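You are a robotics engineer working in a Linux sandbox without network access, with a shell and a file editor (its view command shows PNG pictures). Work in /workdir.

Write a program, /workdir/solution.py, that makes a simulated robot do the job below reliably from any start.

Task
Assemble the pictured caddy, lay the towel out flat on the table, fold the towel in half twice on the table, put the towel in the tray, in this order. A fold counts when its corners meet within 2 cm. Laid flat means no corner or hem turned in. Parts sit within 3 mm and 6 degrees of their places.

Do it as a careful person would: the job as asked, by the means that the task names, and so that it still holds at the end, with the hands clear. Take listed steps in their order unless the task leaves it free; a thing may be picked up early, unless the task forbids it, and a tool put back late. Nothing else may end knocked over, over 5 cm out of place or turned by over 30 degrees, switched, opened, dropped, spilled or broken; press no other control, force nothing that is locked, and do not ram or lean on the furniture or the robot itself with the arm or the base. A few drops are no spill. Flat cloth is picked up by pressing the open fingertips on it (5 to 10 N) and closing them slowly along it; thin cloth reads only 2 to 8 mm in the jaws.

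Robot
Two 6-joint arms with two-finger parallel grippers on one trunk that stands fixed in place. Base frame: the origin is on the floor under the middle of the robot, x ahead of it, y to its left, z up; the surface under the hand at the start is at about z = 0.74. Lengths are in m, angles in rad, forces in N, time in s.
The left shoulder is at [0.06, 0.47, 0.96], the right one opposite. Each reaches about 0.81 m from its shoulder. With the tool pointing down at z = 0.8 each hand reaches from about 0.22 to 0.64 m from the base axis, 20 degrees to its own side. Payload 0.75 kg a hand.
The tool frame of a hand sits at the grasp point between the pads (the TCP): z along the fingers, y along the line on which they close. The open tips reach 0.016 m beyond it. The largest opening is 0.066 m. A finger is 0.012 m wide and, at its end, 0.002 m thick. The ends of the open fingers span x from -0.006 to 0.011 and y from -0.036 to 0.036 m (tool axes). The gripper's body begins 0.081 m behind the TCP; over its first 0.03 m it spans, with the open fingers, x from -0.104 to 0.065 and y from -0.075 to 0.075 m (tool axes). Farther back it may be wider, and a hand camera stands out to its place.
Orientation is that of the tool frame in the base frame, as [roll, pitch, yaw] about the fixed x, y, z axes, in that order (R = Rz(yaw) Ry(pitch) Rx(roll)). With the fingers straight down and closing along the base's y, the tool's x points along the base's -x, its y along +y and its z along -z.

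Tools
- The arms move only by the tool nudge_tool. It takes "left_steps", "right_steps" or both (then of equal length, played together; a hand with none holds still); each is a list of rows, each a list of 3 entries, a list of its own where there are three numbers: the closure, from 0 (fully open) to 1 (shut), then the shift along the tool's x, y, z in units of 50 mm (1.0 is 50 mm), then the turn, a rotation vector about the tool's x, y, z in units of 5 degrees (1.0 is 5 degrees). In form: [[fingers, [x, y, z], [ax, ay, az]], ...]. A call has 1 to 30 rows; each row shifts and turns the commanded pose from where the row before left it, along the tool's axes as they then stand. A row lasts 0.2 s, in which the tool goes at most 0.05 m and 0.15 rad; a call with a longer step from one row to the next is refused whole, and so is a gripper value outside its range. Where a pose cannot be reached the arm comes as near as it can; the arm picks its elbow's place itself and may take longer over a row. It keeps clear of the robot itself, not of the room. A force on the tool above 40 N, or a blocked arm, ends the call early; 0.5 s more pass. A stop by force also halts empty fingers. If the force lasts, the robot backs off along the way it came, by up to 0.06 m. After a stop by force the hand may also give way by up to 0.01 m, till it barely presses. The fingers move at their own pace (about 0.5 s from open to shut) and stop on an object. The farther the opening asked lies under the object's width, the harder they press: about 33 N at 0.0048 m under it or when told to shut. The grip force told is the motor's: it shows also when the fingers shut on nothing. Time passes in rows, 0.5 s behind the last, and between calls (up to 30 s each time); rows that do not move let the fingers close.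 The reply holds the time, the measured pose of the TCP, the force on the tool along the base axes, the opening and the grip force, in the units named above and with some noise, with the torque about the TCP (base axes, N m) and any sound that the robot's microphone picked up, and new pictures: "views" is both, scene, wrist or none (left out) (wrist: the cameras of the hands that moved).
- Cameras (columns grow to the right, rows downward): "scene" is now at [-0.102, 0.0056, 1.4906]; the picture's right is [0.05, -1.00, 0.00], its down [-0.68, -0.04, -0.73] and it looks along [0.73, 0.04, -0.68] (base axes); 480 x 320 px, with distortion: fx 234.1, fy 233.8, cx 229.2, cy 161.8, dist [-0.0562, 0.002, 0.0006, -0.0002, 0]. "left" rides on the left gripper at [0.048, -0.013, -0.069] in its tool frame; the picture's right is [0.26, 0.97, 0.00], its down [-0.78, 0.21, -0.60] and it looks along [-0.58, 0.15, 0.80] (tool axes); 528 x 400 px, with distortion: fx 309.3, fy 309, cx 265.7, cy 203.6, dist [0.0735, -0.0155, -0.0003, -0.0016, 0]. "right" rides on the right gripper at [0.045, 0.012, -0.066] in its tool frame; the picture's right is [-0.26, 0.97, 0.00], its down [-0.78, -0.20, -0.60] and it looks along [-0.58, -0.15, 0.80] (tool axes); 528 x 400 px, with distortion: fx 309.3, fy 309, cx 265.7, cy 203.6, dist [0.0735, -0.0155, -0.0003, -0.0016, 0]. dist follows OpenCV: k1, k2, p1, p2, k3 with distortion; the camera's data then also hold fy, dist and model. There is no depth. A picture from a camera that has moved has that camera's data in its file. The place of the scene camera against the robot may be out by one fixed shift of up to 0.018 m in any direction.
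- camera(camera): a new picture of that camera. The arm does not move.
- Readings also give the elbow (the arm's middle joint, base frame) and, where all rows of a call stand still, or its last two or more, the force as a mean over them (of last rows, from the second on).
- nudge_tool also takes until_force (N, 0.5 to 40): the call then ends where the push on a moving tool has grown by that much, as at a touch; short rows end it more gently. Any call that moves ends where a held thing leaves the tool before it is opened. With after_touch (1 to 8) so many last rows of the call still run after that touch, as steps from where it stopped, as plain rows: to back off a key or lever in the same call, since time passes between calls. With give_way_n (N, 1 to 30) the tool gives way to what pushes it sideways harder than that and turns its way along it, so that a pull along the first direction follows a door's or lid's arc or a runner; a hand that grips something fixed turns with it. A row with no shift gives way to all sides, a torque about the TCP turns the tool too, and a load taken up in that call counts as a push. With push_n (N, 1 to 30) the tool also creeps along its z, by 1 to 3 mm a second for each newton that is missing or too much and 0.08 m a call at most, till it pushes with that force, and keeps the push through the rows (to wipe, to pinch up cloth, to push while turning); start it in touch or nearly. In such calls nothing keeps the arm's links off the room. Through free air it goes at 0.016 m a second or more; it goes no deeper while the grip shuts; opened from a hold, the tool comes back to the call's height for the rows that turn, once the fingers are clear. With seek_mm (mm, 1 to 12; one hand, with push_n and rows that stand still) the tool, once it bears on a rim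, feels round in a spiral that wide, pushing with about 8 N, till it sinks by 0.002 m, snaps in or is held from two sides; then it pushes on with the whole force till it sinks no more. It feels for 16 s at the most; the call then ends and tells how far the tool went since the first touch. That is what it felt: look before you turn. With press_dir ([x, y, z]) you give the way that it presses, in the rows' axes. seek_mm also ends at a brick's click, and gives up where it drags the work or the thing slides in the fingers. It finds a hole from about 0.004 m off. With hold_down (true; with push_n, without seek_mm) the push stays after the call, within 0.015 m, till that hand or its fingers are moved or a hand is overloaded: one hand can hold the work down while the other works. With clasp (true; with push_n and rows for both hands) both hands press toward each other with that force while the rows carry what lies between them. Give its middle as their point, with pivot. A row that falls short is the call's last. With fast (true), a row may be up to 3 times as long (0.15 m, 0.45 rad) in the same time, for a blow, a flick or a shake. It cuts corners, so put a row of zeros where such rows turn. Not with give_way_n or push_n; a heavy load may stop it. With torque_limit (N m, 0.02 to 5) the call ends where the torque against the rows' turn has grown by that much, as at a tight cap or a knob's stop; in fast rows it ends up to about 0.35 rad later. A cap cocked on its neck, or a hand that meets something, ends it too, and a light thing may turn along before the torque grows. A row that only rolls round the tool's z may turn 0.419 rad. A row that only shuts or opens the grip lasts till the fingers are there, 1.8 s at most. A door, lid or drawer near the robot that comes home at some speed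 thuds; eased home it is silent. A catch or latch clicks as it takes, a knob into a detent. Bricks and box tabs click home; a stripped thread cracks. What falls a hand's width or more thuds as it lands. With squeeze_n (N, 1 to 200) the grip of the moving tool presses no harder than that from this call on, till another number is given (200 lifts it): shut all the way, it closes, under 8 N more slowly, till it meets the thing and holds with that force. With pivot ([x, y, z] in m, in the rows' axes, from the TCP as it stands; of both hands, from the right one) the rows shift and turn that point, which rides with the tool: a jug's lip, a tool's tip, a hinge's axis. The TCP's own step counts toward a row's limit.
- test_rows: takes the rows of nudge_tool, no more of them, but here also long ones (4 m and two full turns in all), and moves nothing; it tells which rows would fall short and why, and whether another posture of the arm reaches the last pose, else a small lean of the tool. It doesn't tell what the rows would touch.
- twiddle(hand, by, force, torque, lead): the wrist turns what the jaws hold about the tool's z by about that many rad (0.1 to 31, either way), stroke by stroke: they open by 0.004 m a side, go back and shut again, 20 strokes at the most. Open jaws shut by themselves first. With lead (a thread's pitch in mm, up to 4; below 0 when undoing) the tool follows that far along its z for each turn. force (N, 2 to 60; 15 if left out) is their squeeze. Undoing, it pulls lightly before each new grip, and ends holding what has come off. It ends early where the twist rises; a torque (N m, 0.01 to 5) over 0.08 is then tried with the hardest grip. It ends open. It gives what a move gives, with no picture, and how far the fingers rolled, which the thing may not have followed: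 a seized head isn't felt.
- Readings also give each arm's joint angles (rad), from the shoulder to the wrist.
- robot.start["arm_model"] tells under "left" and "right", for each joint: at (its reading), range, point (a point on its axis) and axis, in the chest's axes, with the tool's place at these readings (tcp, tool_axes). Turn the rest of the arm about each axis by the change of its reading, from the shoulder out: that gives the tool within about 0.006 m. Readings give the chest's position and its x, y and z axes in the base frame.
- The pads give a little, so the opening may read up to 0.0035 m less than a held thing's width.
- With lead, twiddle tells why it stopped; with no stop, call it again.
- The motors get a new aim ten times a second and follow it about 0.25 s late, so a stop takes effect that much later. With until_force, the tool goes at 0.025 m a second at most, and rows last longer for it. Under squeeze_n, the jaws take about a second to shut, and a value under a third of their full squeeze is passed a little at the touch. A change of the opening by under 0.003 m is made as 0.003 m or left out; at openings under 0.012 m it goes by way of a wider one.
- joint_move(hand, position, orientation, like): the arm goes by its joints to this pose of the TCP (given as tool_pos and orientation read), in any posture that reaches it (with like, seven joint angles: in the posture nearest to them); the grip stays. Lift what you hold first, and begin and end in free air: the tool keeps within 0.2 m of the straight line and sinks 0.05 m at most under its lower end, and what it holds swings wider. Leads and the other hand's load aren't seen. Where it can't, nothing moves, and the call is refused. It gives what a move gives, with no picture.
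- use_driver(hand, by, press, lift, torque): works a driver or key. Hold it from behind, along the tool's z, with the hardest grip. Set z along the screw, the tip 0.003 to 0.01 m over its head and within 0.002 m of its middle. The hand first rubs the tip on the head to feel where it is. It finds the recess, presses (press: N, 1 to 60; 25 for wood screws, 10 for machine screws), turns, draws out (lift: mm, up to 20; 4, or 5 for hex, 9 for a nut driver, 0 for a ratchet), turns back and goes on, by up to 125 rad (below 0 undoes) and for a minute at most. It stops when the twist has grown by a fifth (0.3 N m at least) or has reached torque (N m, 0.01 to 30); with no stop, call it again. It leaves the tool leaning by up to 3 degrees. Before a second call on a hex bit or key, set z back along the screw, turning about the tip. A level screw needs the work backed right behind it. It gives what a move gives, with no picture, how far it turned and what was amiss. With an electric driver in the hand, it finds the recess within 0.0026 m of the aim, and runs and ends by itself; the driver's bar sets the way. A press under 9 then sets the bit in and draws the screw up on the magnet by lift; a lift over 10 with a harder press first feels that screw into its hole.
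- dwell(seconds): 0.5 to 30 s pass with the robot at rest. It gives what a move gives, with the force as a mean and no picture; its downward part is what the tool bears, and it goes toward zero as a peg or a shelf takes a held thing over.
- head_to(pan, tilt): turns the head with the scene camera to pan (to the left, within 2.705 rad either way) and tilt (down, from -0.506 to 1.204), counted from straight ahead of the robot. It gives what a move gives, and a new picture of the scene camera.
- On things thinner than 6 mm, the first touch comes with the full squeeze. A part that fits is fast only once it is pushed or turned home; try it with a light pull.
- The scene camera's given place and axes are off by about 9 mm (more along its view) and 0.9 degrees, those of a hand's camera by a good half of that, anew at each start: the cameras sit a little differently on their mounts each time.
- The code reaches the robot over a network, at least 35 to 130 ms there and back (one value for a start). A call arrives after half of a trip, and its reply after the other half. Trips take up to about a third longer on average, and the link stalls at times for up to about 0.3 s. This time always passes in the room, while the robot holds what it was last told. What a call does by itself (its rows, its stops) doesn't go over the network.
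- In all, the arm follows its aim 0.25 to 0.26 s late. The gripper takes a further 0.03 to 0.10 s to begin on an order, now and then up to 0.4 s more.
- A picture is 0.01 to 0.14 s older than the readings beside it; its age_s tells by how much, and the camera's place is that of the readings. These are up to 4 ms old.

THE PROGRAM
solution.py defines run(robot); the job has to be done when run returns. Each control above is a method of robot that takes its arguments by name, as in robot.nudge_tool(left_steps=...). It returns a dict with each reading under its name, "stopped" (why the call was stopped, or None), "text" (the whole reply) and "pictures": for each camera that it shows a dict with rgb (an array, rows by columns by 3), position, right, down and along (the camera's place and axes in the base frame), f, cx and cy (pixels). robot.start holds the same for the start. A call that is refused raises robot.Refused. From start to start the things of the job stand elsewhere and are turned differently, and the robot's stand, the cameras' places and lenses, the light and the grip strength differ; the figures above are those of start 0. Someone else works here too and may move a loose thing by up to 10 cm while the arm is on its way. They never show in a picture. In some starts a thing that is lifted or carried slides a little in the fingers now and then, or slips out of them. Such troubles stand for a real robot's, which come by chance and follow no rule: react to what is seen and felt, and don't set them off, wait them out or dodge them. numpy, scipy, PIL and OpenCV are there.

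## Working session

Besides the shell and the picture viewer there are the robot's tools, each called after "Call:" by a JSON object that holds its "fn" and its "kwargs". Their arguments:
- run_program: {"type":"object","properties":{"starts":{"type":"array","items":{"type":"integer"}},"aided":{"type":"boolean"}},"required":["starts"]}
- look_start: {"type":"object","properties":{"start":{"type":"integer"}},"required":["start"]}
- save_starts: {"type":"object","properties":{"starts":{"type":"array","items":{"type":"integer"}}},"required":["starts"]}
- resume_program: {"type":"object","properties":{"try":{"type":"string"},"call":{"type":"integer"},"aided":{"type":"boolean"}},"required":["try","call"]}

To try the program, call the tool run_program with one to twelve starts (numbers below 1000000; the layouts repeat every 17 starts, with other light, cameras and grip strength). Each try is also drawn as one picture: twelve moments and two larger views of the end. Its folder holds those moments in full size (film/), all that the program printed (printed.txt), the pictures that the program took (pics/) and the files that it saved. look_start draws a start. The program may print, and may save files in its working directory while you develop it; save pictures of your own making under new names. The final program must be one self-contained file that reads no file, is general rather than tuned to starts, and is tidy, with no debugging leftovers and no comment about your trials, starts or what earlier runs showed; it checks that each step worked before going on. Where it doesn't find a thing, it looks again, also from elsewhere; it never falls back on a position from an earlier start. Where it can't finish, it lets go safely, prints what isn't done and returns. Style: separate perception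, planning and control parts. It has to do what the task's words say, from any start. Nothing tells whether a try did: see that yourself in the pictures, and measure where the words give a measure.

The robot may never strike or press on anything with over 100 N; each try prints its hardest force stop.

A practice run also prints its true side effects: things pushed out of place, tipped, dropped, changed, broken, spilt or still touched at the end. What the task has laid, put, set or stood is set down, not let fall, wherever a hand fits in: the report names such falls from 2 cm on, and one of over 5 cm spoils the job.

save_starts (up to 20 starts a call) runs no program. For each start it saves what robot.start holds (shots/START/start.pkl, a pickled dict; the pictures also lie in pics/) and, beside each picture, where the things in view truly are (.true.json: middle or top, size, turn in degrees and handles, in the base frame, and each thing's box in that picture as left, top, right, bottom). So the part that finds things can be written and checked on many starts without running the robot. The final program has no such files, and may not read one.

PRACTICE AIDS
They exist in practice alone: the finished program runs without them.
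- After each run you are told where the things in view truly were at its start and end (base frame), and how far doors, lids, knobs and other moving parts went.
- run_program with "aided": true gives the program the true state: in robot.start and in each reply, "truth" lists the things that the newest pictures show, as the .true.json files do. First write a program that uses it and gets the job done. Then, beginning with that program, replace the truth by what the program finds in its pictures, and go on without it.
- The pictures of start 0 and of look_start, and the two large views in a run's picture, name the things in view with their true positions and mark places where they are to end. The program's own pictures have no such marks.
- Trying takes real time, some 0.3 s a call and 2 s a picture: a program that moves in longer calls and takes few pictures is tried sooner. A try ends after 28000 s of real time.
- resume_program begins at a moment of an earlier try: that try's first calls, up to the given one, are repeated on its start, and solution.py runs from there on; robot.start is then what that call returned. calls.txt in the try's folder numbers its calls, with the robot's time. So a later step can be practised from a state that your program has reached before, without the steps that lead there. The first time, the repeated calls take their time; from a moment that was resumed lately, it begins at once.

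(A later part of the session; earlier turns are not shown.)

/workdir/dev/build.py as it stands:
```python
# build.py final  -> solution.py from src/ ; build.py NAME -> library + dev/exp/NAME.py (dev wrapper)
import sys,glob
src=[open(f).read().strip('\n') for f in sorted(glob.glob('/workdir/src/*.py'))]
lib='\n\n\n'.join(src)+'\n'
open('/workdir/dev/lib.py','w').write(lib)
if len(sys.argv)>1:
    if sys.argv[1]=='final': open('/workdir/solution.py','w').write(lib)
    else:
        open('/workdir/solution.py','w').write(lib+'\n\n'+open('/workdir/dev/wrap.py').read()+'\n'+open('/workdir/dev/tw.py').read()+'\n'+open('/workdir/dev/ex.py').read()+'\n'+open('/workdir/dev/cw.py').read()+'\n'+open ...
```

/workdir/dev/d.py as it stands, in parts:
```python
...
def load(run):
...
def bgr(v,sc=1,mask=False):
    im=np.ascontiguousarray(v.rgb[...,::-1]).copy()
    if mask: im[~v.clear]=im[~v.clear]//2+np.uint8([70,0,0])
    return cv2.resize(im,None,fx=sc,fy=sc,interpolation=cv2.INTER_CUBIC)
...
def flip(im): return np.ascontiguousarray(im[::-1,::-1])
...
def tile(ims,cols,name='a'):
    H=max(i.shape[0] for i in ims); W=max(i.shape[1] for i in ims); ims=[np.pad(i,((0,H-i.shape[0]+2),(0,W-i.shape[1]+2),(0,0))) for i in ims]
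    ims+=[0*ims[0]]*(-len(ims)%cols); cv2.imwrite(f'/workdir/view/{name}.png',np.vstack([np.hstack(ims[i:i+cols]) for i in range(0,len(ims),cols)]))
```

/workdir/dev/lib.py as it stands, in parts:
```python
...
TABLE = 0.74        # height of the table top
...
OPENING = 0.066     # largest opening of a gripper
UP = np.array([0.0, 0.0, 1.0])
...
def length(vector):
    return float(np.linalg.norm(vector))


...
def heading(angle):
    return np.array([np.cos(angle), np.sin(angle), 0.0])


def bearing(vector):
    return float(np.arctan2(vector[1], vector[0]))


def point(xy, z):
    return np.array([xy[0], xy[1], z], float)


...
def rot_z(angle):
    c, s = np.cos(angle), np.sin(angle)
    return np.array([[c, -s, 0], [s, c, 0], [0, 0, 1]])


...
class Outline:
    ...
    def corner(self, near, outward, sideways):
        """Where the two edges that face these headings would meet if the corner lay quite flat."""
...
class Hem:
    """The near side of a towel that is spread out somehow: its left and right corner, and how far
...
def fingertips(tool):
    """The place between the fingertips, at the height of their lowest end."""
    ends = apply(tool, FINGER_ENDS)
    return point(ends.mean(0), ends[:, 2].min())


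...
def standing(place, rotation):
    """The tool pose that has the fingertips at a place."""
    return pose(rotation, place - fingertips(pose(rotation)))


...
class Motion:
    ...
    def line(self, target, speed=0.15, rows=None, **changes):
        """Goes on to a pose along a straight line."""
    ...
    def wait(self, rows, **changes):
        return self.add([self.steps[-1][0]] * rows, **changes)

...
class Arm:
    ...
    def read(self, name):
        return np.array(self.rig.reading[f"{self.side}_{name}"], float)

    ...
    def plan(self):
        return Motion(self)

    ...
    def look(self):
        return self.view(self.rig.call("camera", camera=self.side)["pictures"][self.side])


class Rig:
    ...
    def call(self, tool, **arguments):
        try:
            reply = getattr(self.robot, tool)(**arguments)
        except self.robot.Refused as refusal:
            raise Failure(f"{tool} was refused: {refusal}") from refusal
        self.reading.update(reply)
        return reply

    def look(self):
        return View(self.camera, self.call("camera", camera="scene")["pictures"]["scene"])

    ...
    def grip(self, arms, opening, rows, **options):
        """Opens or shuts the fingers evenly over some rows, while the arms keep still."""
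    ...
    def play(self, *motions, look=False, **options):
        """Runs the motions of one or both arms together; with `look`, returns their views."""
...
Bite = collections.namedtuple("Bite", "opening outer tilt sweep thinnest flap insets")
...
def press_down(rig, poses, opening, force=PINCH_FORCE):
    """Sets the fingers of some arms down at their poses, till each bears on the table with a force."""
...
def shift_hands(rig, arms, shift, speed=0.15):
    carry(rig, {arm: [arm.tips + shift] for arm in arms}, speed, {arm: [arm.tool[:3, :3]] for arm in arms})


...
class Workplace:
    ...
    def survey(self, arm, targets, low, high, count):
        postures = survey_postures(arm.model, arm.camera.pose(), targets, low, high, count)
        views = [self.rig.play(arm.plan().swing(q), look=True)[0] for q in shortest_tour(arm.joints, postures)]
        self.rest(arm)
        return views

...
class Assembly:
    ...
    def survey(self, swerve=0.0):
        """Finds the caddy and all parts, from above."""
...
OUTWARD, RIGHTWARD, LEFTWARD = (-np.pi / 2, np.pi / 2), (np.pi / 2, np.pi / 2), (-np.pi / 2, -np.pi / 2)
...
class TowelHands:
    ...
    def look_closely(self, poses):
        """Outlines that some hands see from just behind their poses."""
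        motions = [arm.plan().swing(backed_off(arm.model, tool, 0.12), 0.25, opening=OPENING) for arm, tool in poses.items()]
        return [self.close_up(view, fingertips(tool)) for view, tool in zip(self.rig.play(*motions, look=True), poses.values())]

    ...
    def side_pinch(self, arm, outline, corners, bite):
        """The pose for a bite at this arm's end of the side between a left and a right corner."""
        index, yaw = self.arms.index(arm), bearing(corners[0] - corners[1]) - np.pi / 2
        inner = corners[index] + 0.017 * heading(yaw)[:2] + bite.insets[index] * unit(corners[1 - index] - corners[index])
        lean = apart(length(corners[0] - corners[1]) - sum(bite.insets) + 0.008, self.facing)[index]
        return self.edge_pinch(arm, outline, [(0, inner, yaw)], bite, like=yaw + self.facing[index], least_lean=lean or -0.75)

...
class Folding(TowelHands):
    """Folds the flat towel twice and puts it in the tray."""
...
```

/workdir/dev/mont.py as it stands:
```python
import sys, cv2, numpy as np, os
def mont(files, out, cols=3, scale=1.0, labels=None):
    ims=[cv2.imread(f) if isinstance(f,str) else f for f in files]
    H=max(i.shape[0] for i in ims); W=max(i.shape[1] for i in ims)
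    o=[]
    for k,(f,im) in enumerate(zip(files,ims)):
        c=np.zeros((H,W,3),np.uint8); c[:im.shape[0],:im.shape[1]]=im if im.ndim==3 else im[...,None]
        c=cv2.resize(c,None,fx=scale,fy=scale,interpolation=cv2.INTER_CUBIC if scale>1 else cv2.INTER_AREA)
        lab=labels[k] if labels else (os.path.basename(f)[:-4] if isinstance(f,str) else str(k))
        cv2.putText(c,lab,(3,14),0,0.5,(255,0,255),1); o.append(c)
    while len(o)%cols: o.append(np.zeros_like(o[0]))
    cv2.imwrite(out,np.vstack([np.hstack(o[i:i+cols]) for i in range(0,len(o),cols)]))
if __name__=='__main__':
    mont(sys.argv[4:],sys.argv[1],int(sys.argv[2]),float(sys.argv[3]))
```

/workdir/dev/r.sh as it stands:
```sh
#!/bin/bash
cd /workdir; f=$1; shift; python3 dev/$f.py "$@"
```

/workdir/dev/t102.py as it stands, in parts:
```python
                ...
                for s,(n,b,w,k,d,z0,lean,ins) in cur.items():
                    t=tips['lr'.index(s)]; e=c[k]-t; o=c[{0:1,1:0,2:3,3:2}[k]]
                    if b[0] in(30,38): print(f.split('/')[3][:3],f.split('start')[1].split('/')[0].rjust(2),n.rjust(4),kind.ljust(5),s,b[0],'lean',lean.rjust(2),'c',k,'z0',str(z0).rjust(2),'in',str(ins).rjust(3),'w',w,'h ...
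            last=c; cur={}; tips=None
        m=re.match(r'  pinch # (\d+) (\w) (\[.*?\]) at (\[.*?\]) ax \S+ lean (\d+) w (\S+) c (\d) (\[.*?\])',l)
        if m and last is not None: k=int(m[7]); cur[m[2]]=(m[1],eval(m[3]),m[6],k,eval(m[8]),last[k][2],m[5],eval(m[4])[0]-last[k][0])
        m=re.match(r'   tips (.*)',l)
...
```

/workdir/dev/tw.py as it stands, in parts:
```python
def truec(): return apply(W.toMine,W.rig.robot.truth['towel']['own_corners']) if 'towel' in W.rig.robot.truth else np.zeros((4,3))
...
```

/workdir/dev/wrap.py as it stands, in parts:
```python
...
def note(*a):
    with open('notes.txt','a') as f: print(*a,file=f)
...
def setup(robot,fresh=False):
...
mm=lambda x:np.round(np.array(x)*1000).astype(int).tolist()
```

```bash
cd /workdir; sed -i "s/eval(m\[4\])\[0\]-last\[k\]\[0\])/(np.array(eval(m[4]))-last[k][:2]).tolist())/; s/t=tips\['lr'.index(s)\]/t=tips[min(len(tips)-1,'lr'.index(s))]/; s/str(ins).rjust(3)/str(ins).rjust(10)/" dev/t102.py; python3 dev/t102.py 054 | sort -k4,4 -s | cut -c1-140; cat dev/t87.py; cat dev/exp/p2.py | head -40
```

```text
054  0  200 fling l 38 lean  3 c 1 z0  1 in   [0, -26] w 0.0021 held [-2, 10, 20]    out 16 z 3 
054  0  190 fling r 38 lean  3 c 2 z0  4 in   [11, 26] w 0.0019 held [-9, -17, -8]   out 10 z 13 
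054 10   60 fling l 38 lean  3 c 3 z0  6 in  [17, -31] w 0.0018 held [-3, 11, 27]    out 24 z 13 
054 10   61 fling r 38 lean 20 c 0 z0  1 in    [4, 34] w 0.0018 held [2, -17, 17]    out 58 z 8 
054 10   84 fling l 38 lean  3 c 3 z0 13 in  [16, -31] w 0.0018 held [1, 12, 31]     out 15 z 13 
054 10   85 fling r 38 lean 12 c 0 z0  8 in   [24, 33] w 0.0024 held [-8, -13, 14]   out 40 z 25 
054 16   69 fling l 38 lean  3 c 2 z0  1 in   [7, -27] w 0.0021 held [1, 21, 7]      out 34 z 4 
054 16   70 fling r 38 lean  3 c 1 z0  1 in   [13, 28] w 0.002 held [-7, -18, 16]   out 37 z 1 
054 16  129 fling l 38 lean  3 c 2 z0  1 in   [8, -29] w 0.002 held [2, 24, 16]     out 17 z 1 
054 16  130 fling r 38 lean  7 c 1 z0  1 in   [14, 24] w 0.0017 held [-8, -16, 11]   out 29 z 1 
054 26  183 fling l 38 lean  9 c 0 z0  1 in   [7, -28] w 0.0027 held [-25, 21, 2]    out 13 z 6 
054 26  184 fling r 38 lean  7 c 3 z0  5 in    [8, 26] w 0.0016 held [-3, -21, 10]   out 37 z 6 
054  3   50 fling l 38 lean  3 c 2 z0  1 in  [13, -28] w 0.0021 held [-13, 24, 1]    out 14 z 1 
054  3   51 fling r 38 lean 40 c 1 z0  1 in    [5, 42] w 0.0021 held [-1, -33, 16]   out 43 z 1 
054  6   60 fling l 38 lean  3 c 2 z0  1 in   [6, -33] w 0.0018 held [11, 20, -12]   out 13 z 1 
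054  6   61 fling r 38 lean  3 c 1 z0  1 in   [12, 36] w 0.0021 held [-7, -25, 13]   out 46 z 1 
054  6   80 fling l 38 lean  3 c 2 z0  1 in  [11, -36] w 0.0021 held [2, 30, 19]     out 40 z 1 
054  6   81 fling r 38 lean  3 c 1 z0  1 in   [10, 42] w 0.0018 held [3, -26, 28]    out 37 z 1 
054  8   60 fling l 38 lean  3 c 3 z0  9 in  [13, -17] w 0.002 held [-6, 12, 19]    out 22 z 14 
054  8   61 fling r 38 lean 15 c 0 z0  1 in   [-1, 22] w 0.0027 held [5, -15, 13]    out 22 z 16 
054  8   81 fling l 38 lean  3 c 3 z0 14 in  [13, -20] w 0.002 held [-1, 14, 22]    out 13 z 13 
054  8   82 fling r 38 lean  9 c 0 z0 16 in   [15, 24] w 0.0027 held [1, -25, 12]    out 39 z 17 
054 10  109 fold  l 30 lean  5 c 3 z0 13 in   [9, -30] w 0.0018 held [2, 19, 21]     out 16 z 1 ERR [ 5 -8  0]
054 10  110 fold  r 30 lean 10 c 0 z0 25 in   [15, 24] w 0.0024 held [-6, -10, 13]   out 46 z 21 ERR [ 7 31 16]
054 26  211 fold  l 30 lean 12 c 0 z0  6 in   [8, -26] w 0.0016 held [0, 28, 13]     out 12 z 5 ERR [-4  0  4]
054 26  212 fold  r 30 lean  7 c 3 z0  6 in    [8, 27] w 0.0019 held [-5, -18, 17]   out 16 z 7 ERR [4 7 6]
054  3   80 fold  l 30 lean 15 c 2 z0  1 in   [9, -30] w 0.0021 held [-12, 22, -5]   out 6 z 16 ERR [-7 -2 15]
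054  3   81 fold  r 30 lean 15 c 1 z0  1 in    [9, 24] w 0.0018 held [1, -16, -5]    out 2 z 13 ERR [-21  14  12]
054  8  119 fold  l 30 lean  5 c 3 z0 13 in   [7, -19] w 0.001 held [0, 17, 19]     out 8 z 36 ERR [-29 -14  35]
054  8  120 fold  r 30 lean  5 c 0 z0 19 in    [4, 24] w 0.002 held [-4, -14, 21]   out -4 z 37 ERR [-30  17  36]
# t87.py run:call:side ...: hand pictures around the fingers, with the true corners
from d import *
ims=[]; R={}
for a in sys.argv[2:]:
    run,n,side=a.split(':'); run=run.replace('_','_start'); rig,V,T=R[run]=R.get(run) or load(run)
    v=max([v for v in V[{'l':'left','r':'right','s':'scene'}[side]] if v.call<=int(n)],key=lambda v:v.call)
    c=apply(rig.w.toMine,v.truth['towel']['own_corners']); uv=v.project(c); im=bgr(v)
    if side!='s': im=flip(im); uv=[527,399]-uv
    for i in range(4):
        if abs(uv[i]).max()<2000: cv2.circle(im,tuple(uv[i].astype(int)),2,(255,0,0),-1); cv2.putText(im,f'{i}:{(c[i,2]-.74)*1000:.0f}',tuple((uv[i]+[4,-4]).astype(int)),0,.4,(255,0,0))
    im=im[20:340,60:470].copy(); cv2.putText(im,f'{a} #{v.call}',(2,11),0,.45,(0,0,0)); ims.append(im)
tile(ims,int(sys.argv[1]))
@guarded
def run(robot):
    global OFF_CLOTH
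    rig,w=setup(robot); F=Folding(w); L,R=F.arms; lane=F.lane
    o=F.survey(); 
    for k,(op,tilt,off) in enumerate(((.03,.03,.006),(.018,.05,.005),(.03,.25,.006),(.045,.02,.006))):
        OPENINGS[1],TILTS[1],OFF_CLOTH=op,tilt,off
        spots={L:lane.at(.055,.28+.045*k),R:lane.at(.055,.04+.045*k)}; os_=dict.fromkeys(F.arms,o)
        g=lambda a:F.edge_pinch(a,os_[a],spots[a][:2],lane.yaw,.3,1,like=OUTWARD[a is R])
        os_.update(zip(F.arms,F.look_closely({a:g(a) for a in F.arms}))); P={a:g(a) for a in F.arms}
        pinch(rig,P,op); L.look(); R.look(); note('V',k,op,tilt,L.width,R.width)
        shift_hands(rig,F.arms,-.008*UP,.05); release(rig,F.arms); F.look_closely(P)
        rig.grip(F.arms,OPENING,1)
```

```bash
cd /workdir
cat dev/ex.py | head -30; cat > dev/exp/x2.py <<'E'
def toed(place,R,D):
    return standing(place+np.sign(R[2,1])*D/2*R[:,1],R)
def toe(arm):
    T=arm.tool; return arm.tips-np.sign(T[2,1])*arm.width/2*T[:3,1]
def snap(tag,E):
    rig=W.rig; rig.look(); c=truec()
    for a,(e,ax) in E.items():
        a.look(); k=np.linalg.norm(c-point(e,TABLE),axis=1).argmin(); M=rot_z(ax)
        note(tag,'#',rig.robot.n,a.side[0],'toe',mm((toe(a)-point(e,TABLE))@M),'corner',[mm((x-point(e,TABLE))@M) for x in c if length(x-point(e,TABLE))<.08],'w',a.width,a.read('ft_force').round().tolist())
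def flick(F,o,paths,tilts,D=.044,insets=(.022,.022),facing=OUTWARD,look=True):
    rig=W.rig; F.facing=facing; cs=Hem(o,F.lane.yaw).corners; yaw=bearing(cs[0]-cs[1])-np.pi/2
    B={a:Bite(D,-.006,t,0,.001,.02,insets) for a,t in zip(F.arms,tilts)}
    outs=dict(zip(F.arms,F.look_closely({a:F.side_pinch(a,o,cs,B[a]) for a in F.arms})))
    for i,a in enumerate(F.arms): cs[i]=outs[a].corner(cs[i],yaw+np.pi,yaw+np.pi*(.5-i))
    P={a:F.side_pinch(a,outs[a],cs,B[a]) for a in F.arms}; E={}
    for a,T in P.items():
        ax=bearing(np.sign(T[2,1])*T[:3,1]); E[a]=(fingertips(T)[:2]-(D/2-.006)*heading(ax)[:2],ax)
    at=lambda a,s,h,d=D:toed(point(E[a][0],TABLE+h/1000)+s/1000*heading(E[a][1]),P[a][:3,:3],d)
    press_down(rig,{a:at(a,-6,0) for a in F.arms},D,2.)
    if look: snap('down',E)
    for k in range(len(paths[0])):
        ms=[]
        for a,p in zip(F.arms,paths):
            s,h,rows=p[k]; ms.append(a.plan().line(at(a,s,h),rows=rows) if h==0 else a.plan().wait(1,press=0).line(at(a,s,h),rows=rows))
        rig.play(*ms)
        if look: snap('st%d'%k,E)
    ms=[]
    for a,p in zip(F.arms,paths):
        m=a.plan()
        for d in np.linspace(D,.006,6)[1:]: m.line(at(a,*p[-1][:2],d),rows=1,opening=d)
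        ms.append(m)
    with contextlib.suppress(Stopped): rig.play(*ms)
    rig.grip(F.arms,0,1); snap('shut',E)
    shift_hands(rig,F.arms,.02*UP,.06); snap('lift',E)
@guarded
def run(robot):
    rig,w=setup(robot); F=Folding(w); o=F.survey()
    p=[(3,0,2),(11,13,3),(17,11,2),(22,3,2)]
    flick(F,o,[p,p],(.15,.3))
E
python3 dev/build.py x2; grep -E 'FLAT|closeup' runs/054_start{3,6,26}/notes.txt | cut -c1-100; grep -n -B3 FLAT runs/054_start{3,6}/notes.txt | cut -c1-200
```

```text
def tc(w): w.rig.look(); return apply(w.toMine,w.rig.robot.truth['towel']['own_corners'])
def slide(rig,moves,z,press=0,speed=.04):
    ms=[]; P={}
    for a,(p,q,ax) in moves.items():
        P[a]=T=pinch_pose(a.model,[(cost,p,way) for cost,way in swerves(ax,1.2)],TABLE+z)
        ms.append(a.plan().goto(shifted(T,.04*UP),opening=0.0).line(T,.05).wait(1,press=press).wait(1))
    rig.play(*ms)
    note('   down',[(mm(a.tips-[0,0,TABLE]),float(a.read('mean force')[2])) for a in moves])
    rig.play(*[a.plan().line(shifted(P[a],point(q-p,0)),speed) for a,(p,q,ax) in moves.items()])
    note('   end',[(mm(a.tips-[0,0,TABLE]),float(a.read('ft_force')[2])) for a in moves])
    rig.play(*[a.plan().wait(1,press=0).shift(.06*UP,opening=.03) for a in moves])
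def peek(a,target,off,roll=None):
    for r in ([roll] if roll is not None else [0,.5,-.5,1,-1,1.5,-1.5,2,-2]):
        T=gaze(a.camera.pose(),target+off,target,r)
        if comfortable(a.model.solve(T)): return a.rig.play(a.plan().goto(T,opening=a.opening and OPENING),look=True)[0]
    note('no peek')
runs/054_start3/notes.txt:FLAT # 64 t 154 {} 0.98
runs/054_start3/notes.txt:  closeup # 65 flat
runs/054_start3/notes.txt:  closeup # 66 flat
runs/054_start3/notes.txt:  closeup # 67 flat
runs/054_start3/notes.txt:  closeup # 68 flat
runs/054_start3/notes.txt:  closeup # 93 fold_sheet
runs/054_start3/notes.txt:  closeup # 94 fold_sheet
runs/054_start3/notes.txt:  closeup # 145 fold_strip
runs/054_start3/notes.txt:  closeup # 146 fold_strip
runs/054_start6/notes.txt:FLAT # 94 t 205 {} 0.97
runs/054_start6/notes.txt:  closeup # 95 flat
runs/054_start6/notes.txt:  closeup # 96 flat
runs/054_start6/notes.txt:  closeup # 97 flat
runs/054_start6/notes.txt:  closeup # 98 flat
runs/054_start26/notes.txt:FLAT # 197 t 496 {} 0.99
runs/054_start26/notes.txt:  closeup # 198 flat
runs/054_start26/notes.txt:  closeup # 199 flat
runs/054_start26/notes.txt:  closeup # 200 flat
runs/054_start26/notes.txt:  closeup # 201 flat
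runs/054_start26/notes.txt:  closeup # 224 fold_sheet
runs/054_start26/notes.txt:  closeup # 225 fold_sheet
runs/054_start26/notes.txt:  closeup # 273 fold_strip
runs/054_start26/notes.txt:  closeup # 274 fold_strip
runs/054_start26/notes.txt:    if step.__name__!='turn_packet': closeups(s,s.left,inward(sheet,(3,2)
runs/054_start26/notes.txt:  File "solution.py", line 3009, in closeups
runs/054_start3/notes.txt-23-survey # 64 t 154 [[596, 63, 1], [273, 91, 1], [299, 561, 1], [632, 535, 1]] open 0.98 top 0.752
runs/054_start3/notes.txt-24-  sheet [468, 320, 471, 335] yaw -3 flaw 10 blunt [4, 4, 5, 5] ang [93, 90, 92, 95] area 1.0
runs/054_start3/notes.txt-25-  strict True
runs/054_start3/notes.txt:26:FLAT # 64 t 154 {} 0.98
--
runs/054_start6/notes.txt-39-survey # 94 t 205 [[615, -25, 1], [281, -14, 1], [274, 435, 1], [602, 450, 1]] open 0.97 top 0.754
runs/054_start6/notes.txt-40-  sheet [454, 329, 475, 323] yaw 1 flaw 6 blunt [5, 6, 5, 5] ang [92, 85, 92, 95] area 0.99
runs/054_start6/notes.txt-41-  strict False
runs/054_start6/notes.txt:42:FLAT # 94 t 205 {} 0.97
```

Call:
{"fn": "resume_program", "kwargs": {"try": "054_start3", "call": 64, "aided": true}}

```text
start 3: the program ran to its end; ended at 170 s after 10 calls; force stops 1, the hardest at 40 N; side effects: tea towel is still touched; picture: runs/056_start3/film.png
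truly, at the start (base frame, m): sink caddy middle [0.319, -0.424, 0.751], turned -62.0 degrees; soap grid middle [0.44, -0.306, 0.758], turned 89.0 degrees; brush cup middle [0.454, -0.474, 0.77], turned -71.0 degrees; olive soap middle [0.566, -0.333, 0.76], turned -179.0 degrees; pot brush middle [0.552, -0.405, 0.79], turned 113.0 degrees; towel middle [0.513, 0.357, 0.765], its own corners [[0.578, 0.318, 0.742], [0.455, 0.25, 0.769], [0.497, 0.309, 0.809], [0.583, 0.545, 0.741]], 24% lying open; table top [0.645, -0.31, 0.74], turned 90.0 degrees; towel tray top [0.469, -0.088, 0.744], turned -106.0 degrees; tray middle [0.469, -0.088, 0.754], turned -106.0 degrees; yellow soap board middle [0.505, -0.365, 0.744], turned -90.0 degrees
truly, at the end (base frame, m): soap grid middle [0.44, -0.306, 0.758], turned 89.0 degrees; brush cup middle [0.454, -0.474, 0.77], turned -71.0 degrees; olive soap middle [0.566, -0.333, 0.76], turned -179.0 degrees; pot brush middle [0.552, -0.405, 0.79], turned 113.0 degrees; towel middle [0.453, 0.308, 0.741], its own corners [[0.595, 0.056, 0.741], [0.276, 0.088, 0.741], [0.302, 0.556, 0.741], [0.635, 0.528, 0.741]], 98% lying open; table top [0.645, -0.31, 0.74], turned 90.0 degrees; towel tray top [0.469, -0.088, 0.744], turned -106.0 degrees; tray middle [0.469, -0.088, 0.754], turned -106.0 degrees
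EXC Stopped('a move ended early: stopped in row 4 (left hand): the force on the tool passed its limit at
```

```bash
cd /workdir; cat runs/056_start3/notes.txt | cut -c1-200
```

```text
survey # 1 t 154 [[596, 63, 1], [273, 91, 1], [299, 561, 1], [632, 535, 1]] open 0.98 top 0.752
  hem 465 wav 8 [90, 90] True area 1.0
down # 8 l toe [-10, 0, 0] corner [[-2, 25, 1]] w 0.0423 [5.0, 1.0, 5.0]
down # 9 r toe [-7, -4, -1] corner [[1, -20, 1]] w 0.0437 [4.0, 14.0, 8.0]
  stop # 10 stopped in row 4 (left hand): the force on the tool passed its limit a
Traceback (most recent call last):
  File "solution.py", line 2883, in run
    try: fn(Log(robot))
         ~~^^^^^^^^^^^^
  File "solution.py", line 3042, in run
    flick(F,o,[p,p],(.15,.3))
    ~~~~~^^^^^^^^^^^^^^^^^^^^
  File "solution.py", line 3028, in flick
    rig.play(*ms)
    ~~~~~~~~^^^^^
  File "solution.py", line 1788, in play
    raise Stopped(f"a move ended early: {reply['stopped'] or 'it fell short'}")
<run_path>.Stopped: a move ended early: stopped in row 4 (left hand): the force on the tool passed its limit at 40 N (the readings are from after the stop); the commanded pose is now the measured one

wall 29 cpu 2
```

```bash
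cd /workdir; python3 - <<'E'
s=open('dev/exp/x2.py').read()
a=s.index("    for k in range(len(paths[0])):"); b=s.index("    ms=[]\n    for a,p in zip(F.arms,paths):\n        m=a.plan()")
s=s[:a]+'''    for k in range(len(paths[0])):
        for _ in range(2):
            with contextlib.suppress(Stopped):
                rig.play(*[a.plan().wait(1,press=0).line(at(a,*p[k][:2]),rows=p[k][2]) for a,p in zip(F.arms,paths)]); break
        if look: snap('st%d'%k,E)
'''+s[b:]
s=s.replace("p=[(3,0,2),","p=[(3,-.7,3),")
open('dev/exp/x2.py','w').write(s)
E
python3 dev/build.py x2
```

```text
(no output)
```

Call:
{"fn": "resume_program", "kwargs": {"try": "054_start3", "call": 64, "aided": true}}

```text
start 3: the program ran to its end; ended at 188 s after 39 calls; force stops 2, the hardest at 40 N; side effects: none; picture: runs/057_start3/film.png
truly, at the start (base frame, m): sink caddy middle [0.319, -0.424, 0.751], turned -62.0 degrees; soap grid middle [0.44, -0.306, 0.758], turned 89.0 degrees; brush cup middle [0.454, -0.474, 0.77], turned -71.0 degrees; olive soap middle [0.566, -0.333, 0.76], turned -179.0 degrees; pot brush middle [0.552, -0.405, 0.79], turned 113.0 degrees; towel middle [0.513, 0.357, 0.765], its own corners [[0.578, 0.318, 0.742], [0.455, 0.25, 0.769], [0.497, 0.309, 0.809], [0.583, 0.545, 0.741]], 24% lying open; table top [0.645, -0.31, 0.74], turned 90.0 degrees; towel tray top [0.469, -0.088, 0.744], turned -106.0 degrees; tray middle [0.469, -0.088, 0.754], turned -106.0 degrees; yellow soap board middle [0.505, -0.365, 0.744], turned -90.0 degrees
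truly, at the end (base frame, m): soap grid middle [0.44, -0.306, 0.758], turned 89.0 degrees; brush cup middle [0.454, -0.474, 0.77], turned -71.0 degrees; olive soap middle [0.566, -0.333, 0.76], turned -179.0 degrees; pot brush middle [0.552, -0.405, 0.79], turned 113.0 degrees; towel middle [0.453, 0.308, 0.741], its own corners [[0.595, 0.056, 0.741], [0.267, 0.086, 0.741], [0.302, 0.556, 0.741], [0.635, 0.528, 0.741]], 99% lying open; table top [0.645, -0.31, 0.74], turned 90.0 degrees; towel tray top [0.469, -0.088, 0.744], turned -106.0 degrees; tray middle [0.469, -0.088, 0.754], turned -106.0 degrees
```

```bash
cd /workdir; cat runs/057_start3/notes.txt | cut -c1-200; cat > dev/t103.py <<'E'
# hand pictures of a run, cropped round the fingers
from d import *
rig,V,T=load(sys.argv[1]); ims=[]; first=int(sys.argv[2]) if len(sys.argv)>2 else 0
n=0
for side in ('left','right'):
    vs=[v for v in V[side] if v.call>first]; n=max(n,len(vs))
    for v in vs:
        im=flip(bgr(v))[70:330,110:420].copy(); cv2.putText(im,f'{side[0]} #{v.call}',(2,11),0,.45,(0,255,0)); ims.append(im)
tile(ims,int(sys.argv[3]) if len(sys.argv)>3 else n)
E
dev/r.sh t103 057_start3 6 4
```

```text
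survey # 1 t 154 [[596, 63, 1], [273, 91, 1], [299, 561, 1], [632, 535, 1]] open 0.98 top 0.752
  hem 464 wav 7 [91, 89] True area 1.0
down # 8 l toe [-10, -1, 0] corner [[-2, 25, 1]] w 0.0427 [5.0, 1.0, 7.0]
down # 9 r toe [-7, -4, -1] corner [[2, -20, 1]] w 0.0437 [-1.0, -2.0, 5.0]
  stop # 10 stopped in row 6 (left hand): the force on the tool passed its limit a
  stop # 13 stopped in row 6 (left hand): the force on the tool passed its limit a
st0 # 15 l toe [-8, 0, -1] corner [[-2, 25, 1]] w 0.0451 [-3.0, -4.0, 9.0]
st0 # 16 r toe [3, -1, 1] corner [[1, -21, 1]] w 0.0441 [-5.0, -14.0, 0.0]
st1 # 21 l toe [12, 1, 14] corner [[-2, 25, 1]] w 0.0444 [3.0, 1.0, 1.0]
st1 # 22 r toe [11, -1, 10] corner [[-2, -21, 1]] w 0.0441 [5.0, 18.0, -4.0]
st2 # 25 l toe [16, 0, 11] corner [[-2, 25, 1]] w 0.0444 [-1.0, -0.0, -2.0]
st2 # 26 r toe [18, 1, 15] corner [[-2, -21, 1]] w 0.0441 [-3.0, -7.0, 0.0]
st3 # 29 l toe [22, 0, 3] corner [[-2, 25, 1]] w 0.0444 [3.0, -1.0, 1.0]
st3 # 30 r toe [22, 2, 8] corner [[-2, -21, 1]] w 0.0441 [-0.0, 1.0, -1.0]
shut # 34 l toe [24, 0, 3] corner [[-2, 25, 1]] w 0.0 [-1.0, -0.0, -0.0]
shut # 35 r toe [23, -1, 1] corner [[-3, -22, 1]] w 0.0 [0.0, 3.0, -0.0]
lift # 38 l toe [25, 1, 24] corner [[-2, 25, 1]] w 0.0 [0.0, -1.0, -1.0]
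lift # 39 r toe [21, -5, 14] corner [[-3, -22, 1]] w 0.0 [-2.0, -6.0, -3.0]
wall 81 cpu 2
```

```bash
cd /workdir; python3 - <<'E'
s=open('dev/exp/x2.py').read()
s=s.replace("press_down(rig,{a:at(a,-6,0) for a in F.arms},D,2.)\n    if look: snap('down',E)","""press_down(rig,{a:at(a,-6,0) for a in F.arms},D,5.)
    if look: snap('down',E)
    rig.grip(F.arms,D-pre,3); D=D-pre
    if look: snap('pre',E)
    base={a:toe(a) for a in F.arms}
    at=lambda a,s,h,d=D:toed(point(base[a],TABLE+h/1000)+s/1000*heading(E[a][1]),P[a][:3,:3],d)""")
s=s.replace("look=True):","look=True,pre=.014):")
s=s[:s.index("    p=[(3")]+"""    flick(F,o,[[(9,13,3),(15,11,2),(20,3,2)],[(12,13,3),(18,11,2),(22,3,2)]],(.05,.05),D=.052)
"""
open('dev/exp/x2.py','w').write(s)
E
python3 dev/build.py x2
```

```text
(no output)
```

Call:
{"fn": "resume_program", "kwargs": {"try": "054_start3", "call": 64, "aided": true}}

```text
start 3: the program ran to its end; ended at 191 s after 36 calls; force stops 0; side effects: tea towel is still touched; picture: runs/058_start3/film.png
truly, at the start (base frame, m): sink caddy middle [0.319, -0.424, 0.751], turned -62.0 degrees; soap grid middle [0.44, -0.306, 0.758], turned 89.0 degrees; brush cup middle [0.454, -0.474, 0.77], turned -71.0 degrees; olive soap middle [0.566, -0.333, 0.76], turned -179.0 degrees; pot brush middle [0.552, -0.405, 0.79], turned 113.0 degrees; towel middle [0.513, 0.357, 0.765], its own corners [[0.578, 0.318, 0.742], [0.455, 0.25, 0.769], [0.497, 0.309, 0.809], [0.583, 0.545, 0.741]], 24% lying open; table top [0.645, -0.31, 0.74], turned 90.0 degrees; towel tray top [0.469, -0.088, 0.744], turned -106.0 degrees; tray middle [0.469, -0.088, 0.754], turned -106.0 degrees; yellow soap board middle [0.505, -0.365, 0.744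], turned -90.0 degrees
truly, at the end (base frame, m): sink caddy middle [0.319, -0.424, 0.751], turned -62.0 degrees; soap grid middle [0.44, -0.306, 0.758], turned 89.0 degrees; brush cup middle [0.454, -0.474, 0.77], turned -71.0 degrees; olive soap middle [0.566, -0.333, 0.76], turned -179.0 degrees; pot brush middle [0.552, -0.405, 0.79], turned 113.0 degrees; towel middle [0.444, 0.306, 0.742], its own corners [[0.583, 0.053, 0.741], [0.293, 0.089, 0.759], [0.294, 0.556, 0.741], [0.628, 0.526, 0.741]], 97% lying open; table top [0.645, -0.31, 0.74], turned 90.0 degrees; tray middle [0.469, -0.088, 0.754], turned -106.0 degrees
```

```bash
cd /workdir; cat runs/058_start3/notes.txt | cut -c1-200; dev/r.sh t103 058_start3 6 4
```

```text
survey # 1 t 154 [[596, 63, 1], [273, 91, 1], [299, 561, 1], [632, 535, 1]] open 0.98 top 0.752
  hem 464 wav 7 [91, 89] True area 1.0
down # 10 l toe [-10, 0, 0] corner [[1, 25, 1]] w 0.0508 [7.0, 2.0, 13.0]
down # 11 r toe [-6, -4, -2] corner [[0, -18, 1]] w 0.0518 [4.0, 10.0, 11.0]
pre # 14 l toe [-9, 0, -1] corner [[-7, 24, 1]] w 0.0388 [-1.0, 3.0, 19.0]
pre # 15 r toe [-5, -4, -2] corner [[-3, -17, 1]] w 0.0378 [1.0, 7.0, 12.0]
st0 # 18 l toe [0, -1, 14] corner [[-7, 24, 1]] w 0.0381 [1.0, -0.0, -1.0]
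st0 # 19 r toe [6, -4, 11] corner [[12, -17, 16]] w 0.0371 [4.0, 10.0, -2.0]
st1 # 22 l toe [6, 0, 10] corner [[-7, 24, 1]] w 0.0381 [-1.0, -1.0, -4.0]
st1 # 23 r toe [15, -3, 17] corner [[22, -14, 22]] w 0.0371 [-2.0, -4.0, 1.0]
st2 # 26 l toe [10, -1, 2] corner [[-7, 24, 1]] w 0.0381 [-3.0, -2.0, -4.0]
st2 # 27 r toe [19, -2, 10] corner [[24, -13, 14]] w 0.0371 [-4.0, -9.0, 1.0]
shut # 31 l toe [14, -1, 3] corner [[-7, 24, 1]] w 0.0 [1.0, 1.0, 1.0]
shut # 32 r toe [18, -5, -1] corner [[21, -14, 1]] w 0.0021 [-4.0, -7.0, 0.0]
lift # 35 l toe [14, -1, 23] corner [[-7, 24, 1]] w 0.0 [2.0, 1.0, 0.0]
lift # 36 r toe [19, -6, 17] corner [[21, -15, 19]] w 0.0021 [-1.0, 1.0, -2.0]
wall 128 cpu 2
```

View /workdir/view/a.png

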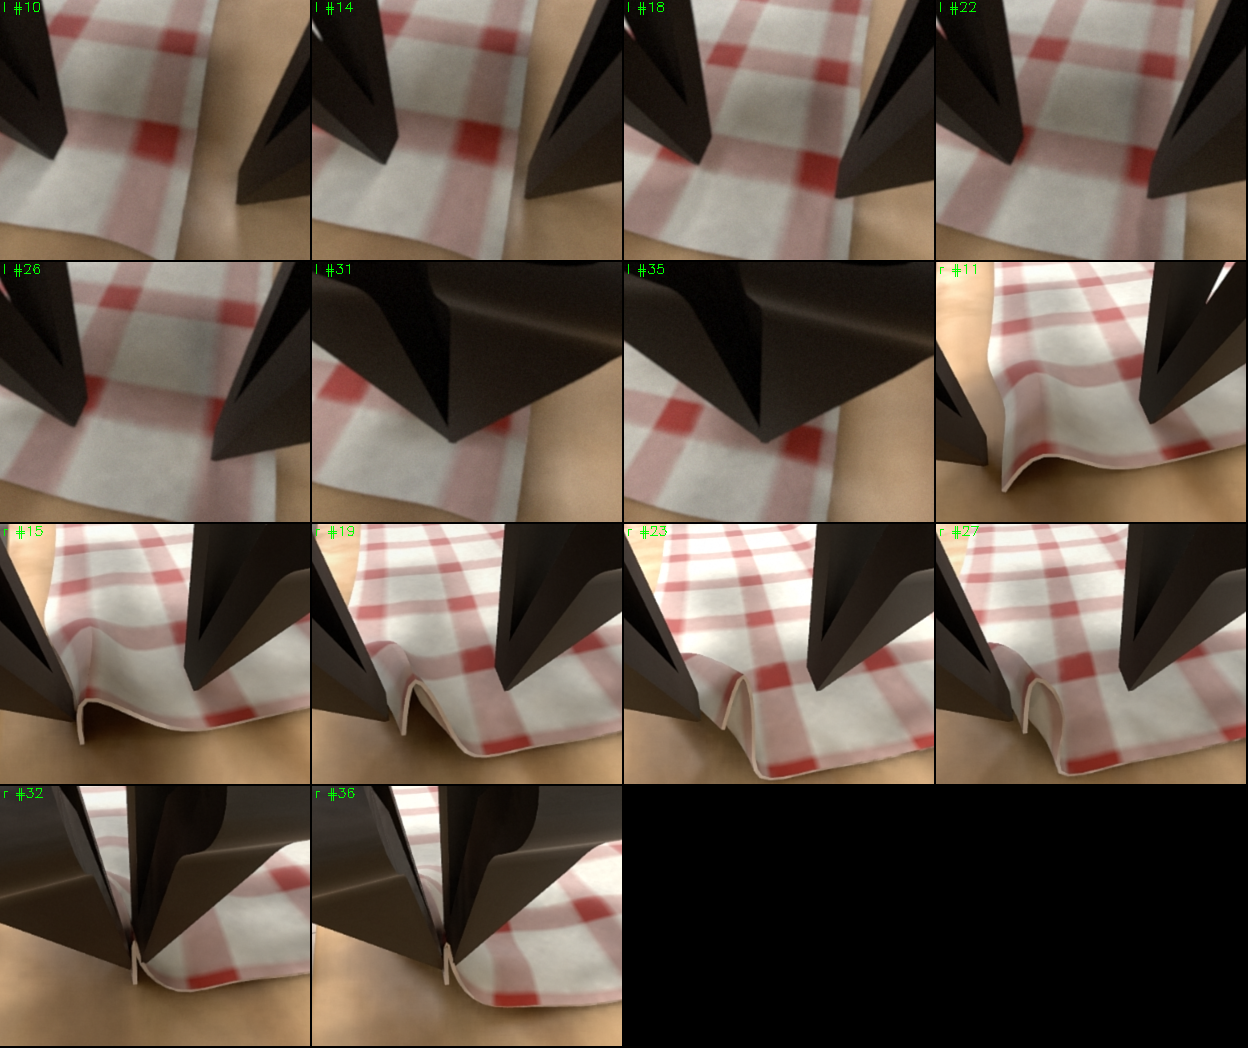

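```bash
cd /workdir; cat > dev/exp/x3.py <<'E'
def toed(place,R,D):
    return standing(place+np.sign(R[2,1])*D/2*R[:,1],R)
def toe(arm):
    T=arm.tool; return arm.tips-np.sign(T[2,1])*arm.width/2*T[:3,1]
def flick(F,o,paths,insets,over,D=.062,tilt=.03):
    rig=W.rig; F.facing=OUTWARD; cs=Hem(o,F.lane.yaw).corners; yaw=bearing(cs[0]-cs[1])-np.pi/2
    B=Bite(D,-.004,tilt,0,.001,.02,insets)
    outs=dict(zip(F.arms,F.look_closely({a:F.side_pinch(a,o,cs,B) for a in F.arms})))
    P={a:F.side_pinch(a,outs[a],cs,B) for a in F.arms}; E={}
    for a,T in P.items():
        ax=bearing(np.sign(T[2,1])*T[:3,1]); E[a]=(fingertips(T)[:2]-(D/2-.004)*heading(ax)[:2],ax)
    press_down(rig,P,D,5.)
    gap={a:(E[a][0]-toe(a)[:2])@heading(E[a][1])[:2] for a in F.arms}; op={a:a.width-gap[a]-x for a,x in zip(F.arms,over)}
    rig.call('nudge_tool',**{a.side+'_steps':[[1-float(d)/OPENING,[0,0,0],[0,0,0]] for d in np.linspace(D,op[a],4)[1:]] for a in F.arms})
    for a in F.arms: a.opening=op[a]
    base={a:toe(a) for a in F.arms}; note('gap',mm(list(gap.values())),'w',[a.width for a in F.arms])
    at=lambda a,s,h,d:toed(point(base[a],TABLE+h/1000)+s/1000*heading(E[a][1]),P[a][:3,:3],d)
    def go(sl,look):
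        ms=[]
        for a,p in zip(F.arms,paths):
            m=a.plan().wait(1,press=0)
            for s,h,rows in p[sl]: m.line(at(a,s,h,op[a]),rows=rows)
            ms.append(m)
        rig.play(*ms,look=look); note('  toe #',rig.robot.n,[mm((toe(a)-point(base[a],TABLE))@rot_z(E[a][1])) for a in F.arms])
    go(slice(0,2),True); go(slice(2,9),True)
    ms=[]
    for a,p in zip(F.arms,paths):
        m=a.plan()
        for d in np.linspace(op[a],.006,6)[1:]: m.line(at(a,*p[-1][:2],d),rows=1,opening=d)
        ms.append(m)
    with contextlib.suppress(Stopped): rig.play(*ms)
    rig.grip(F.arms,0,1,views='wrist'); note('  w',[a.width for a in F.arms])
    rig.grip(F.arms,.03,1); shift_hands(rig,F.arms,.05*UP)
@guarded
def run(robot):
    rig,w=setup(robot); F=Folding(w); o=F.survey()
    a=[(1,8,2),(5,18,2),(14,16,2),(19,4,2)]; b=[(2,12,2),(12,30,3),(26,27,2),(33,8,3)]
    flick(F,o,[a,b],(.022,.022),(.005,.003))
    flick(F,o,[b,a],(.12,.11),(.005,.005))
E
python3 dev/build.py x3
```

```text
(no output)
```

Call:
{"fn": "resume_program", "kwargs": {"try": "054_start3", "call": 64, "aided": true}}

```text
start 3: the program ran to its end; ended at 205 s after 25 calls; force stops 0; side effects: none; picture: runs/059_start3/film.png
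truly, at the start (base frame, m): sink caddy middle [0.319, -0.424, 0.751], turned -62.0 degrees; soap grid middle [0.44, -0.306, 0.758], turned 89.0 degrees; brush cup middle [0.454, -0.474, 0.77], turned -71.0 degrees; olive soap middle [0.566, -0.333, 0.76], turned -179.0 degrees; pot brush middle [0.552, -0.405, 0.79], turned 113.0 degrees; towel middle [0.513, 0.357, 0.765], its own corners [[0.578, 0.318, 0.742], [0.455, 0.25, 0.769], [0.497, 0.309, 0.809], [0.583, 0.545, 0.741]], 24% lying open; table top [0.645, -0.31, 0.74], turned 90.0 degrees; towel tray top [0.469, -0.088, 0.744], turned -106.0 degrees; tray middle [0.469, -0.088, 0.754], turned -106.0 degrees; yellow soap board middle [0.505, -0.365, 0.744], turned -90.0 degrees
truly, at the end (base frame, m): sink caddy middle [0.319, -0.424, 0.751], turned -62.0 degrees; soap grid middle [0.44, -0.306, 0.758], turned 89.0 degrees; olive soap middle [0.566, -0.333, 0.76], turned -179.0 degrees; pot brush middle [0.552, -0.405, 0.79], turned 113.0 degrees; towel middle [0.441, 0.307, 0.741], its own corners [[0.586, 0.057, 0.741], [0.261, 0.089, 0.753], [0.288, 0.553, 0.741], [0.621, 0.528, 0.741]], 99% lying open; table top [0.645, -0.31, 0.74], turned 90.0 degrees; tray middle [0.469, -0.088, 0.754], turned -106.0 degrees
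```

```bash
cd /workdir; cat runs/059_start3/notes.txt | cut -c1-200; dev/r.sh t103 059_start3 4 4
```

```text
survey # 1 t 154 [[596, 63, 1], [273, 91, 1], [299, 561, 1], [632, 535, 1]] open 0.98 top 0.752
  hem 464 wav 7 [91, 89] True area 1.0
gap [9, 5] w [0.0469, 0.0546]
  toe # 8 [[4, -1, 17], [12, -1, 29]]
  toe # 9 [[18, 0, 6], [34, 2, 12]]
  w [0.0, 0.0]
  hem 464 wav 7 [91, 89] True area 1.0
  stop # 19 stopped in row 3 (right hand): the held thing left the tool; the comma
gap [7, 5] w [0.0469, 0.0518]
  toe # 20 [[18, -1, 36], [7, 11, 45]]
  toe # 21 [[39, 0, 15], [22, 13, 41]]
  w [0.0, 0.0]
wall 124 cpu 3
```

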